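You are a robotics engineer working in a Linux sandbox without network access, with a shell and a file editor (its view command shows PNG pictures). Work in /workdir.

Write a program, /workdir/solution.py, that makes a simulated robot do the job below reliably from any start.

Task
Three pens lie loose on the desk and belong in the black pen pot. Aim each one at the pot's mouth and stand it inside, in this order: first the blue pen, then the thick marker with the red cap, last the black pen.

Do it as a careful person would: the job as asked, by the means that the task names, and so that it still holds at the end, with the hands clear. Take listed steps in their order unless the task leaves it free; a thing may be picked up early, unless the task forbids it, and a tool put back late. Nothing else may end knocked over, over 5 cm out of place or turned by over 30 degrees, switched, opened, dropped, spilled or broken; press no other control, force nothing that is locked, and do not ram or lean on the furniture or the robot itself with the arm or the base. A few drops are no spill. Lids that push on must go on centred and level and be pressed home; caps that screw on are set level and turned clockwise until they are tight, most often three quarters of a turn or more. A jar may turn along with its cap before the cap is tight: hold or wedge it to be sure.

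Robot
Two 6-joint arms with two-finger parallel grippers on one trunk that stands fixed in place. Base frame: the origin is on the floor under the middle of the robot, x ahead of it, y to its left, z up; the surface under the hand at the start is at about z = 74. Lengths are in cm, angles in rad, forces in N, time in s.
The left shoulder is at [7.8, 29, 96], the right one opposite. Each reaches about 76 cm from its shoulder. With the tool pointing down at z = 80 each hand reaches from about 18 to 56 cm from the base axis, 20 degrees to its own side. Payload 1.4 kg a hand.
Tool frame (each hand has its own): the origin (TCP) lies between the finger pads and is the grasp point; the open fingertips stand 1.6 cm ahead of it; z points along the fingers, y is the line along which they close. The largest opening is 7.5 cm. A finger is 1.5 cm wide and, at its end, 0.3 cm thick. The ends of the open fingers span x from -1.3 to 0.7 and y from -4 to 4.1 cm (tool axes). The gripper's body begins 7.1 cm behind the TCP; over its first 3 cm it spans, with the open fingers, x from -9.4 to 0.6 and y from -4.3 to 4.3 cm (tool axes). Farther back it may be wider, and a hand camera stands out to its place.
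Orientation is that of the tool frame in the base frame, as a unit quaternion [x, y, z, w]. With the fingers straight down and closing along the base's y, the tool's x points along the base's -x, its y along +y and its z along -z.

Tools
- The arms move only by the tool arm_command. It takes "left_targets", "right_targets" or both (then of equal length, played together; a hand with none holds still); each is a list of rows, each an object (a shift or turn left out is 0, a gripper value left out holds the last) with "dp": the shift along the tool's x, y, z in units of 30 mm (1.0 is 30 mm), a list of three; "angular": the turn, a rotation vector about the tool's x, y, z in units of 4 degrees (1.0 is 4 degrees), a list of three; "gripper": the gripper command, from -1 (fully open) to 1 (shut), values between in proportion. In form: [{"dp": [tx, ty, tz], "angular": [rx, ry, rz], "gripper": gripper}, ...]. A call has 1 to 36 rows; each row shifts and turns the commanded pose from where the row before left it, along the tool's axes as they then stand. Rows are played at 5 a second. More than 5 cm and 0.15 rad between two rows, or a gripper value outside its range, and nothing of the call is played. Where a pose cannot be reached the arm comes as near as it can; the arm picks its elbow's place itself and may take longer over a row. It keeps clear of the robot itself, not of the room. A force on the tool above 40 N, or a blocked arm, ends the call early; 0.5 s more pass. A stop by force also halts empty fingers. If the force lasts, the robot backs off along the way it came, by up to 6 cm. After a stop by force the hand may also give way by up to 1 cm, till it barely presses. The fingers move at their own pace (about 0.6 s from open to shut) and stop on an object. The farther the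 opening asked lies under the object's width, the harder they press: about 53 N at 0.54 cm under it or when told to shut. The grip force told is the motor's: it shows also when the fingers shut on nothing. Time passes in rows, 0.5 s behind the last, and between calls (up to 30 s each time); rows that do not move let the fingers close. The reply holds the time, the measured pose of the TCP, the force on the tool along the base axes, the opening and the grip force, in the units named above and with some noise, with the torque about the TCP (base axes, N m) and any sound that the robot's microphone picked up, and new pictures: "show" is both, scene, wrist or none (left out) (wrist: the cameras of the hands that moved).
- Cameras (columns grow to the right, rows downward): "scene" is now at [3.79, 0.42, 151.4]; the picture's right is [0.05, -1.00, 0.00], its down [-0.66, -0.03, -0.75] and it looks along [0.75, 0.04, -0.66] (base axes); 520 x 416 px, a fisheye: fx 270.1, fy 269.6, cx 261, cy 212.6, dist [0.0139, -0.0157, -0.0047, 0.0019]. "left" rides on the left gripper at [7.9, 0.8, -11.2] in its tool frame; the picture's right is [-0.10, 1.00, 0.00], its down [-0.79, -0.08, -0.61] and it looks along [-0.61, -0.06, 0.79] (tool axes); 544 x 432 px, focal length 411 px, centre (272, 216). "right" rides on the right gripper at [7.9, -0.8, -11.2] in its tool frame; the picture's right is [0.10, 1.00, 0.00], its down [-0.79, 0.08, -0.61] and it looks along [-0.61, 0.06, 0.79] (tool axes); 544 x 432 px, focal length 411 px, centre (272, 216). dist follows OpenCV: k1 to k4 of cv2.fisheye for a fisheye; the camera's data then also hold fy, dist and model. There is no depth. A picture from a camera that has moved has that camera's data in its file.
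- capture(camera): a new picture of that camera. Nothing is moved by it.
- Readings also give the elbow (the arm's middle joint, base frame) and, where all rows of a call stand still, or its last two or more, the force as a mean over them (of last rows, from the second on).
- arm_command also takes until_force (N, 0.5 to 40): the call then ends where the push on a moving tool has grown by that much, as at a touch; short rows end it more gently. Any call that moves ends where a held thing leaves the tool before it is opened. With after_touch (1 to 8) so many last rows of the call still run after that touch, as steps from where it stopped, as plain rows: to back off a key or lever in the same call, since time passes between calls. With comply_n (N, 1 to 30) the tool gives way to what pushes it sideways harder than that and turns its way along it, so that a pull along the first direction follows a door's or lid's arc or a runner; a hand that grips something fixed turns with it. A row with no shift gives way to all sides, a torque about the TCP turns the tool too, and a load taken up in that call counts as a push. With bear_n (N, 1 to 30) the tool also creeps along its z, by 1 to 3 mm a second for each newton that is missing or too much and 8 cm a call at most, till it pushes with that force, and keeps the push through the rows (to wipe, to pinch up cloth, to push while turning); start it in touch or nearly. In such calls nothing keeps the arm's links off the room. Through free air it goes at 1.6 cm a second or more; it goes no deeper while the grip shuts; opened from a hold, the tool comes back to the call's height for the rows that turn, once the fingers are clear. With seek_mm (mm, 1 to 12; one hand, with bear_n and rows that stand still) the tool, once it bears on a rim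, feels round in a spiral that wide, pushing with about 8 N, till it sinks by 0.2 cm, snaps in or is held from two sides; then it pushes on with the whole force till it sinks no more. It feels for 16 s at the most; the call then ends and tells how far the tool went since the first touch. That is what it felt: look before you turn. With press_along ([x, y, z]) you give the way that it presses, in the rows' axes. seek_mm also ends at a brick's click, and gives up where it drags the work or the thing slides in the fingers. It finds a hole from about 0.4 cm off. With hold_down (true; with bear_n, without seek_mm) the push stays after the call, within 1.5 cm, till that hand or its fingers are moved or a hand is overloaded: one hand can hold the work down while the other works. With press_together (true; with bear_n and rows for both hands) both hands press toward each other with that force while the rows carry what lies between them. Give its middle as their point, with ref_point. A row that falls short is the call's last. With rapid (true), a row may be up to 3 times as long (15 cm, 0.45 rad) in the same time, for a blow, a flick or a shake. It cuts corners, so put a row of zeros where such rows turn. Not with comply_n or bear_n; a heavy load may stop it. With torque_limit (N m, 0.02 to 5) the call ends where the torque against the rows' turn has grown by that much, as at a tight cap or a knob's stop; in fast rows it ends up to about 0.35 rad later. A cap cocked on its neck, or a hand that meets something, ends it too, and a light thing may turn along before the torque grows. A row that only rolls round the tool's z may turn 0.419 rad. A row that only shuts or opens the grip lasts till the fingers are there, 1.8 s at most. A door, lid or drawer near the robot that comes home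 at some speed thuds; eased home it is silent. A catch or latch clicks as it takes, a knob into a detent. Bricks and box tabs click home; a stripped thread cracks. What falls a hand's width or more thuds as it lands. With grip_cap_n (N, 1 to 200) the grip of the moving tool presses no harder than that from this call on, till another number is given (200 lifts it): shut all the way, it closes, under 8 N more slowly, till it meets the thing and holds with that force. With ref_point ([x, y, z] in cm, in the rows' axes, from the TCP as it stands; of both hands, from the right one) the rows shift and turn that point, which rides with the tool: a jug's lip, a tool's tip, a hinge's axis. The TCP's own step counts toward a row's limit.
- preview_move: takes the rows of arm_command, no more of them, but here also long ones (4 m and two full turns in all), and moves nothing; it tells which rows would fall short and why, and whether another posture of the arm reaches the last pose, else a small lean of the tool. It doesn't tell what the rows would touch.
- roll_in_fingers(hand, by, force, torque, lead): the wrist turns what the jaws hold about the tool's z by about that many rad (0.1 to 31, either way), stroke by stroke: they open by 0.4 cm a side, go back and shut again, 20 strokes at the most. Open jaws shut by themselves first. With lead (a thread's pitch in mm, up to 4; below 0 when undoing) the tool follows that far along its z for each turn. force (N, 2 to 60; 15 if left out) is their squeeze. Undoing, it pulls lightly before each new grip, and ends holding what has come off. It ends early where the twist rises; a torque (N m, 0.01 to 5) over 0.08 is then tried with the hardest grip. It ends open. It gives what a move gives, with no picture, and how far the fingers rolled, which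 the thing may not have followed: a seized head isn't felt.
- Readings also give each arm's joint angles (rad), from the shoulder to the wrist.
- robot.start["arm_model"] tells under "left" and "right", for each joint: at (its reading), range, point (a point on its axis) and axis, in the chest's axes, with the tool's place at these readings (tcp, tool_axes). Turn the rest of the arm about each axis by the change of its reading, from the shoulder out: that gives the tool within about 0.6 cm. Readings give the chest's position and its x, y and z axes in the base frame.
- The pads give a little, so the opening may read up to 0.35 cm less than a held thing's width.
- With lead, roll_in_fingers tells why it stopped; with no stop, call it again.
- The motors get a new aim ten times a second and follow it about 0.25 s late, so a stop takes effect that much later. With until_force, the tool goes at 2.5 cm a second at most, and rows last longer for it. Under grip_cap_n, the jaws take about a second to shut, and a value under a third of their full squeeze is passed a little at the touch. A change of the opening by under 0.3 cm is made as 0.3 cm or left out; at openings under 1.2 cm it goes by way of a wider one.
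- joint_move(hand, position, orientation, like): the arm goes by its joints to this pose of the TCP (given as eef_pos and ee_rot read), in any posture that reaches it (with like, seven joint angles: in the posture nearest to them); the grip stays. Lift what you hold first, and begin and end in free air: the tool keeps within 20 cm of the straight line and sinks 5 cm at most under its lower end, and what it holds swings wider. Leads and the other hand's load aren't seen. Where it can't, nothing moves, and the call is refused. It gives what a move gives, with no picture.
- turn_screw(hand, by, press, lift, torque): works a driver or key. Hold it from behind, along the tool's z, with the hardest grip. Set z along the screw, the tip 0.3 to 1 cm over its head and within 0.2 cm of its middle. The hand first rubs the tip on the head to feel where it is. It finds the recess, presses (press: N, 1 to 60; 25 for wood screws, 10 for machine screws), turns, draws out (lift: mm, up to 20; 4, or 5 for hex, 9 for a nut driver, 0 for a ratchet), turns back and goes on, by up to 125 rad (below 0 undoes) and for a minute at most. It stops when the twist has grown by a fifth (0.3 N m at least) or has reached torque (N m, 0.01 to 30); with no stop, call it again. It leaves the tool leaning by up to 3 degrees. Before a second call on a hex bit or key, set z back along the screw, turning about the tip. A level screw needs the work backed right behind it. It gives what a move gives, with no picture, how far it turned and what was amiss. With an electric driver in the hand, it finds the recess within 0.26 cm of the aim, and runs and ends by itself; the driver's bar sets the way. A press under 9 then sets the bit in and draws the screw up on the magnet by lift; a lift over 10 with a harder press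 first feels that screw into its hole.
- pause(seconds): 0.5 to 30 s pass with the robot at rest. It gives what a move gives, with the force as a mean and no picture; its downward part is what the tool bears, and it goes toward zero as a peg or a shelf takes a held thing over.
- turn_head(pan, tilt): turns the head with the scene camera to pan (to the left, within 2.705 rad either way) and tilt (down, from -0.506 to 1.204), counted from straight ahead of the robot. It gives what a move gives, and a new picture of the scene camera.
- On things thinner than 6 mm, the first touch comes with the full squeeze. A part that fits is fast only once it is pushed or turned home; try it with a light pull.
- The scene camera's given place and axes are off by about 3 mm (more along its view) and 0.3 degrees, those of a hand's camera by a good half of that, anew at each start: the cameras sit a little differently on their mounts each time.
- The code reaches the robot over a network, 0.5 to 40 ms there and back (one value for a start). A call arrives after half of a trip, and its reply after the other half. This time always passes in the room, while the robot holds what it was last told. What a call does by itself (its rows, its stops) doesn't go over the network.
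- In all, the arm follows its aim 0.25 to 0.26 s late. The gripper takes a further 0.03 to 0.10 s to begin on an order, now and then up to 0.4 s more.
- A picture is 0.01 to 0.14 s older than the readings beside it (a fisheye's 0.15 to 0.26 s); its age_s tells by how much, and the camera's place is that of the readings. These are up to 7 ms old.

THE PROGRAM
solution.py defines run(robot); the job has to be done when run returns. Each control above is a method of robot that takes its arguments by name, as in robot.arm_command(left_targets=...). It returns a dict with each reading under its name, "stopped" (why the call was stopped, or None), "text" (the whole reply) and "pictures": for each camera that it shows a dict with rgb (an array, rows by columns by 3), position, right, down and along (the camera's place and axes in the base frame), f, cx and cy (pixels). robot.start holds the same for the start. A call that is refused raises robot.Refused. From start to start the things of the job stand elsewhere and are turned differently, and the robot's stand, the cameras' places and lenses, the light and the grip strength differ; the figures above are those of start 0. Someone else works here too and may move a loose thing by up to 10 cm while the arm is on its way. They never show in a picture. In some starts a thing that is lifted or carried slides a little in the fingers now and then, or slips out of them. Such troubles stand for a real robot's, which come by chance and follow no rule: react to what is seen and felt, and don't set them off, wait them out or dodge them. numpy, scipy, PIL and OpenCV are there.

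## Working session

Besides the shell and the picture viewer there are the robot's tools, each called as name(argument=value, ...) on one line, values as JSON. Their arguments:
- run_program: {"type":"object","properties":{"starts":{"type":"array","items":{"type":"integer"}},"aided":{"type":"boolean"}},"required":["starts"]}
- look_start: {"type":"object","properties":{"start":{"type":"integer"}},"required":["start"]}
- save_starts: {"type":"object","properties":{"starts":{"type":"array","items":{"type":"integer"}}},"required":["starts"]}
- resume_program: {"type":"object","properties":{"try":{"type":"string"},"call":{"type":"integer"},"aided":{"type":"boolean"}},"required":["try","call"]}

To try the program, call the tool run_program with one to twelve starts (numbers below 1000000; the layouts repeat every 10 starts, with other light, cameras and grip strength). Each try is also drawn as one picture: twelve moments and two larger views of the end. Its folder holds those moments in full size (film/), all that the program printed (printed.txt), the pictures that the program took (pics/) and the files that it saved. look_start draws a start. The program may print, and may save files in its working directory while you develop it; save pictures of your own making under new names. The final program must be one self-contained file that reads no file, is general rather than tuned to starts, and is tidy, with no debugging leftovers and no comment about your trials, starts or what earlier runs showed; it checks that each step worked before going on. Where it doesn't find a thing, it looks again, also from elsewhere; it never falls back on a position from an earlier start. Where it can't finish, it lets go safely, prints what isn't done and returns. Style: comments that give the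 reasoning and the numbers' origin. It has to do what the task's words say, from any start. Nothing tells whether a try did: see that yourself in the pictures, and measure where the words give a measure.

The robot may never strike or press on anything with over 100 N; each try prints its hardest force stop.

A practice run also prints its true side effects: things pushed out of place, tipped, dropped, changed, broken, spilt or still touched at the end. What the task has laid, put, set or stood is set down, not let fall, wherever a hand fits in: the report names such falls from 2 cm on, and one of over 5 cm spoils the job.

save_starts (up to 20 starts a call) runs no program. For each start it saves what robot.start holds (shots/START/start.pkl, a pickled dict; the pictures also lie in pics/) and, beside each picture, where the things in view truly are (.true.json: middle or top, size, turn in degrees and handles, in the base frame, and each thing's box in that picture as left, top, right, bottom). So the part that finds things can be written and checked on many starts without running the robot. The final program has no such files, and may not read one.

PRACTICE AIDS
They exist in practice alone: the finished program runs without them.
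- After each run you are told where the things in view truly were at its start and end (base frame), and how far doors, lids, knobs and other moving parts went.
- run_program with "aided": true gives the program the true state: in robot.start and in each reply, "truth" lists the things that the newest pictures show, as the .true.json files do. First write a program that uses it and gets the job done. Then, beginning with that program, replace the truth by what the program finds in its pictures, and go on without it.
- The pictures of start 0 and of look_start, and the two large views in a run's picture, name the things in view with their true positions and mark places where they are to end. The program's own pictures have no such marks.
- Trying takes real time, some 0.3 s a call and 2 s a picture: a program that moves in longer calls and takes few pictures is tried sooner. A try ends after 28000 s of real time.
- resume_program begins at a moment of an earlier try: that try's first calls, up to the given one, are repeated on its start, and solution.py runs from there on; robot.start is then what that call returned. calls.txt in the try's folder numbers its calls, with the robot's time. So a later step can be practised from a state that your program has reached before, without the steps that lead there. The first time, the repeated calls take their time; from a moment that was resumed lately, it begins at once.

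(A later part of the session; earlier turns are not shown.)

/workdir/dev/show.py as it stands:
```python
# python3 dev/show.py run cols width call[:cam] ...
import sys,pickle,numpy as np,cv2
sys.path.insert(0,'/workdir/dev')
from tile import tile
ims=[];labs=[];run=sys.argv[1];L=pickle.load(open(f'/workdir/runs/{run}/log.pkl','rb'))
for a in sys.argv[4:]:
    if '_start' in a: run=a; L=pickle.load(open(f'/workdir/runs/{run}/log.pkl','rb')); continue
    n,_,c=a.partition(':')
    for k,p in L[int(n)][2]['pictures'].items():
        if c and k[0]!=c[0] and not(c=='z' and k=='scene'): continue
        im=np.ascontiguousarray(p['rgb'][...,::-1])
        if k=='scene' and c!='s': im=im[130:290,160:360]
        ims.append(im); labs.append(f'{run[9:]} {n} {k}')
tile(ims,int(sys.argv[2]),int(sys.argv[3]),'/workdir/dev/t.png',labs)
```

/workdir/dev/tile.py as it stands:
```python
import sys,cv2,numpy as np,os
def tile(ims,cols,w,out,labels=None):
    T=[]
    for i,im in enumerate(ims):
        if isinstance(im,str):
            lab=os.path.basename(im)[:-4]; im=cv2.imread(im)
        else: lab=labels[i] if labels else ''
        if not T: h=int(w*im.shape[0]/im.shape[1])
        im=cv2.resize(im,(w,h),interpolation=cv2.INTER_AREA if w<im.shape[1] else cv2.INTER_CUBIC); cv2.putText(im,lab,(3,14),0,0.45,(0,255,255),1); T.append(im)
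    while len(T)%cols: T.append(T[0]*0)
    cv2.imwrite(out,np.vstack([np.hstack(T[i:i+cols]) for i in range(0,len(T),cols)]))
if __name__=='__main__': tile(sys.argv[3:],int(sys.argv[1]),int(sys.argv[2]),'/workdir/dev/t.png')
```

```bash
cd /workdir && grep -h -E "find_standing" runs/006_start{2,3,4,5,6,8,9,10}/printed.txt | sed -E 's/.*-> <(.....) .* (s[0-9.]+)> \| est \[[^]]*\] (tilt [0-9]+) true-est (\[[^]]*\]).*/\1 \2 \3 \4/' | paste - - - ; grep -h -E "find_held" runs/006_start{2,3,4,5,6,8,9,10}/printed.txt | sed -E 's/.*-> <(.....) .* (s[0-9.]+)> was.* true-est (\[[^]]*\]).*/\1 \2 \3/' | paste - - - -;  grep -h touch_down runs/006_start{2,3,4,5,6,8,9,10}/printed.txt | sed -E 's/.* ([0-9.]+) *\] w([0-9.]+) -> (.*)/\1 \3/' | sort -n | paste -s
```

```text
blue  s0.61 tilt 68 [ 0.83 -0.18  0.2 ]	blue  s0.40 tilt 70 [ 0.91 -0.16  0.11]	marke s0.63 tilt 58 [0.45 0.3  0.58]
blue  s0.24 tilt 69 [0.96 0.09 0.19]	marke s0.66 tilt 60 [ 0.35 -0.18  0.44]	black s0.44 tilt 68 [-0.71 -0.01  0.61]
blue  s0.56 tilt 70 [ 0.02 -0.06  0.14]	blue  s0.21 tilt 68 [-0.11 -0.15  0.22]	marke s0.50 tilt 71 [-0.52 -1.17 -0.18]
blue  s0.26 tilt 80 [-0.7  -0.84 -0.19]	marke s0.55 tilt 62 [-0.16  0.06  0.24]	black s0.43 tilt 77 [-1.81  1.15 -0.63]
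blue  s0.47 tilt 70 [0.15 0.34 0.15]	blue  s0.41 tilt 69 [-0.03  0.34  0.15]	marke s0.55 tilt 88 [-0.19  0.64  0.05]
blue  s0.25 tilt 72 [-0.52 -0.67  0.05]	marke s0.58 tilt 69 [-0.69  0.77  0.39]	black s0.35 tilt 56 [ 0.56 -0.01  0.04]
blue  s0.59 tilt 73 [0.57 0.15 0.12]	blue  s0.58 tilt 72 [0.48 0.15 0.14]	marke s0.49 tilt 87 [0.64 0.11 0.06]
blue  s0.45 tilt 79 [ 0.56 -0.16 -0.08]	marke s0.52 tilt 88 [0.57 0.45 0.05]	black s0.39 tilt 79 [ 0.97 -0.32  0.23]
blue  s0.63 tilt 68 [ 0.02 -0.54  0.21]	blue  s0.41 tilt 80 [-0.75 -0.37 -0.18]	marke s0.40 tilt 77 [ 1.26  0.7  -0.37]
blue  s0.31 tilt 77 [ 0.31 -0.55  0.07]	marke s0.63 tilt 60 [ 0.12 -0.65  0.38]	black s0.38 tilt 66 [-0.2  -0.29 -0.41]
blue  s0.58 tilt 73 [0.14 0.15 0.11]	blue  s0.19 tilt 72 [0.21 0.32 0.13]	marke s0.48 tilt 60 [-0.06  0.31  0.45]
blue  s0.22 tilt 79 [-0.1  -0.55 -0.07]	marke s0.60 tilt 59 [ 0.17 -0.12  0.52]	black s0.42 tilt 77 [ 0.22  0.02 -0.11]
blue  s0.48 tilt 59 [-0.15  0.33 -0.18]	blue  s0.49 tilt 58 [-0.17  0.23 -0.13]	marke s0.50 tilt 87 [ 0.32 -0.12  0.16]
blue  s0.31 tilt 58 [ 0.24  0.79 -0.14]	marke s0.45 tilt 64 [-1.45 -1.27  0.81]	black s0.21 tilt 61 [ 1.05 -0.25 -0.  ]
blue  s0.60 tilt 74 [ 0.07 -0.33  0.08]	blue  s0.68 tilt 76 [ 0.17 -0.13  0.01]	marke s0.61 tilt 63 [0.06 0.09 0.5 ]
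blue  s0.64 [ 0.79 -0.18  0.71]	blue  s0.66 [ 0.84 -0.24  0.5 ]	blue  s0.67 [ 0.81 -0.11  0.74]	marke s0.35 [0.72 0.09 0.62]
marke s0.39 [0.83 0.05 0.62]	marke s0.39 [ 0.43 -0.47  0.31]	black s0.41 [ 0.64  0.04 -0.66]	black s0.45 [0.83 0.08 0.12]
blue  s0.63 [-0.08 -0.01  0.83]	blue  s0.62 [-0.05 -0.05  0.67]	blue  s0.65 [-0.06 -0.02  0.82]	marke s0.26 [-0.13  0.3   0.67]
marke s0.24 [-0.08  0.24  0.81]	marke s0.24 [0.04 0.22 0.9 ]	black s0.43 [-0.29 -0.21  0.71]	black s0.42 [-0.35 -0.29  0.76]
blue  s0.57 [0.33 0.44 0.41]	blue  s0.63 [0.19 0.41 0.25]	blue  s0.56 [-0.05  0.53  0.61]	marke s0.42 [-0.16  0.73  0.14]
marke s0.42 [-0.28  0.71  0.47]	marke s0.43 [-0.22  0.67  0.14]	black s0.57 [-0.15  0.63 -0.03]	black s0.54 [-0.3   0.54  0.02]
blue  s0.56 [ 0.68  0.08 -0.21]	blue  s0.53 [ 0.56  0.04 -0.21]	marke s0.42 [ 0.43 -0.33  0.16]	marke s0.39 [ 0.61 -0.45  0.13]
marke s0.43 [ 0.43 -0.29  0.17]	black s0.50 [ 0.84 -0.03 -0.08]	black s0.47 [ 0.94 -0.12  0.88]	blue  s0.48 [ 0.04 -0.37 -0.03]
blue  s0.52 [-0.   -0.54 -0.15]	blue  s0.48 [ 0.02 -0.47  0.33]	marke s0.38 [ 0.48 -0.3   0.73]	marke s0.39 [ 0.46 -0.25  0.49]
marke s0.45 [ 0.53 -0.85  0.34]	black s0.36 [ 0.36 -0.74  0.01]	black s0.31 [ 0.42 -0.82  0.65]	blue  s0.61 [0.2 0.1 0.6]
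blue  s0.60 [0.18 0.02 0.86]	marke s0.19 [ 0.36 -0.58 -0.09]	marke s0.23 [0.19 0.17 0.74]	marke s0.18 [ 0.09 -0.38  0.36]
marke s0.24 [ 0.37 -0.83 -0.12]	marke s0.23 [ 0.31 -0.18  0.49]	marke s0.28 [ 0.41 -1.1  -0.43]	black s0.35 [ 0.26 -0.04 -0.08]
black s0.37 [0.3  0.03 0.05]	black s0.39 [0.43 0.26 0.73]	blue  s0.43 [ 0.    0.2  -0.45]	blue  s0.52 [-0.09  0.34 -0.5 ]
marke s0.27 [ 0.56 -0.93 -0.51]	marke s0.25 [ 0.63 -1.01 -0.57]	marke s0.25 [ 0.65 -1.   -0.72]	black s0.55 [-0.19  0.11  0.16]
black s0.57 [-0.09  0.13  1.34]	blue  s0.31 [ 0.03 -0.27  0.02]	blue  s0.41 [ 0.11 -0.3   1.18]	marke s0.44 [ 0.22 -0.07  0.27]
marke s0.40 [-0.03  0.01  0.54]	marke s0.42 [0.26 0.06 0.61]		
75.45 0.24 	75.47 0.23 	75.53 0.17 	75.61 0.12 	75.62 0.11 	75.64 0.09 	75.65 0.05 	75.68 0.07 	75.7 -0.10 	75.71 0.02 	75.71 0.03 	75.73 -0.01 	75.77 -0.04 	75.78 -0.18 	75.81 -0.04 	75.82 -0.22 	75.84 -0.24 	75.87 -0.27 	75.88 -0.16 	75.89 -0.13 	75.89 -0.16 	75.89 -0.17 	75.9 -0.17 	75.94 -0.17 	75.94 -0.22 	75.96 0.05 	75.98 -0.18 	75.98 -0.26 	76.01 -0.27 	76.03 -0.43 	76.04 -0.13 	76.06 -0.33 	76.06 -0.33 	76.07 -0.37 	76.1 -0.37 	76.16 -0.43 	76.19 -0.40 	76.21 -0.26 	76.27 -0.54 	76.35 -0.47 	76.38 -0.50 	76.44 -0.70 	76.72 -0.84 	85.6 0.53 	85.97 0.38 	86.15 0.83 	86.18 0.73 	86.23 0.63 	86.3 0.60 	86.42 0.84 	86.45 0.53 	86.51 0.11 	86.54 0.51 	86.56 -0.52 	86.69 -0.71 	86.7 0.06 	86.73 0.32 	86.77 -0.00 	86.79 -0.12 	86.82 -0.28 	86.84 -0.41 	86.88 -0.26 	86.95 -0.51 	86.95 0.01 	86.99 -0.24 	87. 0.63 
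```

```bash
cd /workdir && grep -E "find_held" runs/006_start{2,3,6,8,9,10}/printed.txt | sed -E 's/runs.006_(start[0-9]+).printed.txt:(\[[0-9]+).*-> (<[^>]*>) was (<[^>]*>).*/\1 \2 \3 \4/' | awk '!s[$1 $3]++' | cut -c1-150; python3 dev/show.py 006_start8 4 400 $(grep "find_held.*-> <marke" runs/006_start8/printed.txt | head -1 | cut -d' ' -f1 | tr -d '[') $(grep "find_held.*-> <black" runs/006_start8/printed.txt | head -2 | cut -d' ' -f1 | tr -d '[') $(grep "find_standing.*-> <black" runs/006_start8/printed.txt | head -1 | cut -d' ' -f1 | tr -d '[') 006_start10 $(grep "find_held.*-> <blue" runs/006_start10/printed.txt | head -1 | cut -d' ' -f1 | tr -d '[') 006_start9 $(grep "find_standing.*-> <black" runs/006_start9/printed.txt | head -1 | cut -d' ' -f1 | tr -d '[')
```

```text
start2 [38 <blue  [4.76 0.9  3.17] [-0.92  0.   -0.38] s0.64> <blue  [ 4.02 -0.    2.79] [-0.94  0.   -0.34] s0.72>
start2 [100 <marke [5.39 0.8  1.94] [0.95 0.   0.32] s0.35> <marke [4.51 0.   2.07] [0.97 0.   0.26] s0.67>
start2 [141 <black [3.97 0.   2.79] [ 0.97 -0.    0.22] s0.41> <black [4.13 0.   2.38] [ 0.97 -0.    0.26] s0.76>
start3 [35 <blue  [5.01 0.4  2.8 ] [-0.96 -0.   -0.27] s0.63> <blue  [4.21 0.   2.44] [-0.97 -0.   -0.26] s0.73>
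start3 [92 <marke [5.7  0.5  2.45] [-0.97  0.   -0.24] s0.26> <marke [ 4.52 -0.    2.07] [-0.97  0.   -0.26] s0.79>
start3 [132 <black [ 4.94 -0.05  2.7 ] [ 0.97 -0.    0.26] s0.43> <black [ 4.21 -0.    2.4 ] [ 0.97 -0.    0.26] s0.75>
start6 [36 <blue  [4.61 1.2  2.9 ] [0.96 0.   0.28] s0.48> <blue  [4.22 0.   2.4 ] [0.97 0.   0.26] s0.78>
start6 [98 <marke [5.6  1.35 2.66] [ 0.95 -0.    0.33] s0.38> <marke [4.56 0.   2.08] [ 0.97 -0.    0.26] s0.65>
start6 [159 <black [ 4.84 -0.25  2.31] [ 0.97 -0.    0.26] s0.36> <black [4.27 0.   2.41] [ 0.97 -0.    0.26] s0.64>
start8 [45 <blue  [4.44 0.35 1.85] [-0.98  0.   -0.17] s0.61> <blue  [4.25 0.   1.96] [-0.98  0.   -0.17] s0.72>
start8 [83 <marke [4.49 1.   1.71] [-0.99  0.   -0.17] s0.19> <marke [4.5 0.  1.6] [-0.98  0.   -0.17] s0.76>
start8 [153 <black [ 4.82 -0.8   2.52] [-0.96 -0.   -0.29] s0.35> <black [4.1  0.   2.37] [-0.97 -0.   -0.26] s0.74>
start9 [35 <blue  [ 4.4  -0.2   2.69] [ 0.96 -0.    0.28] s0.43> <blue  [4.14 0.   2.38] [ 0.97 -0.    0.26] s0.78>
start9 [67 <marke [4.75 0.7  1.77] [-0.99  0.   -0.12] s0.27> <marke [4.66 0.   1.24] [-1.    0.   -0.09] s0.77>
start9 [103 <black [4.72 0.1  2.52] [ 0.97 -0.    0.22] s0.55> <black [4.17 0.   2.39] [ 0.97 -0.    0.26] s0.72>
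start10 [45 <blue  [4.75 0.1  2.8 ] [ 0.97 -0.    0.26] s0.31> <blue  [4.14 0.   2.38] [ 0.97 -0.    0.26] s0.80>
start10 [100 <marke [5.41 0.2  2.08] [ 0.96 -0.    0.28] s0.44> <marke [ 4.52 -0.    2.07] [ 0.97 -0.    0.26] s0.63>
```

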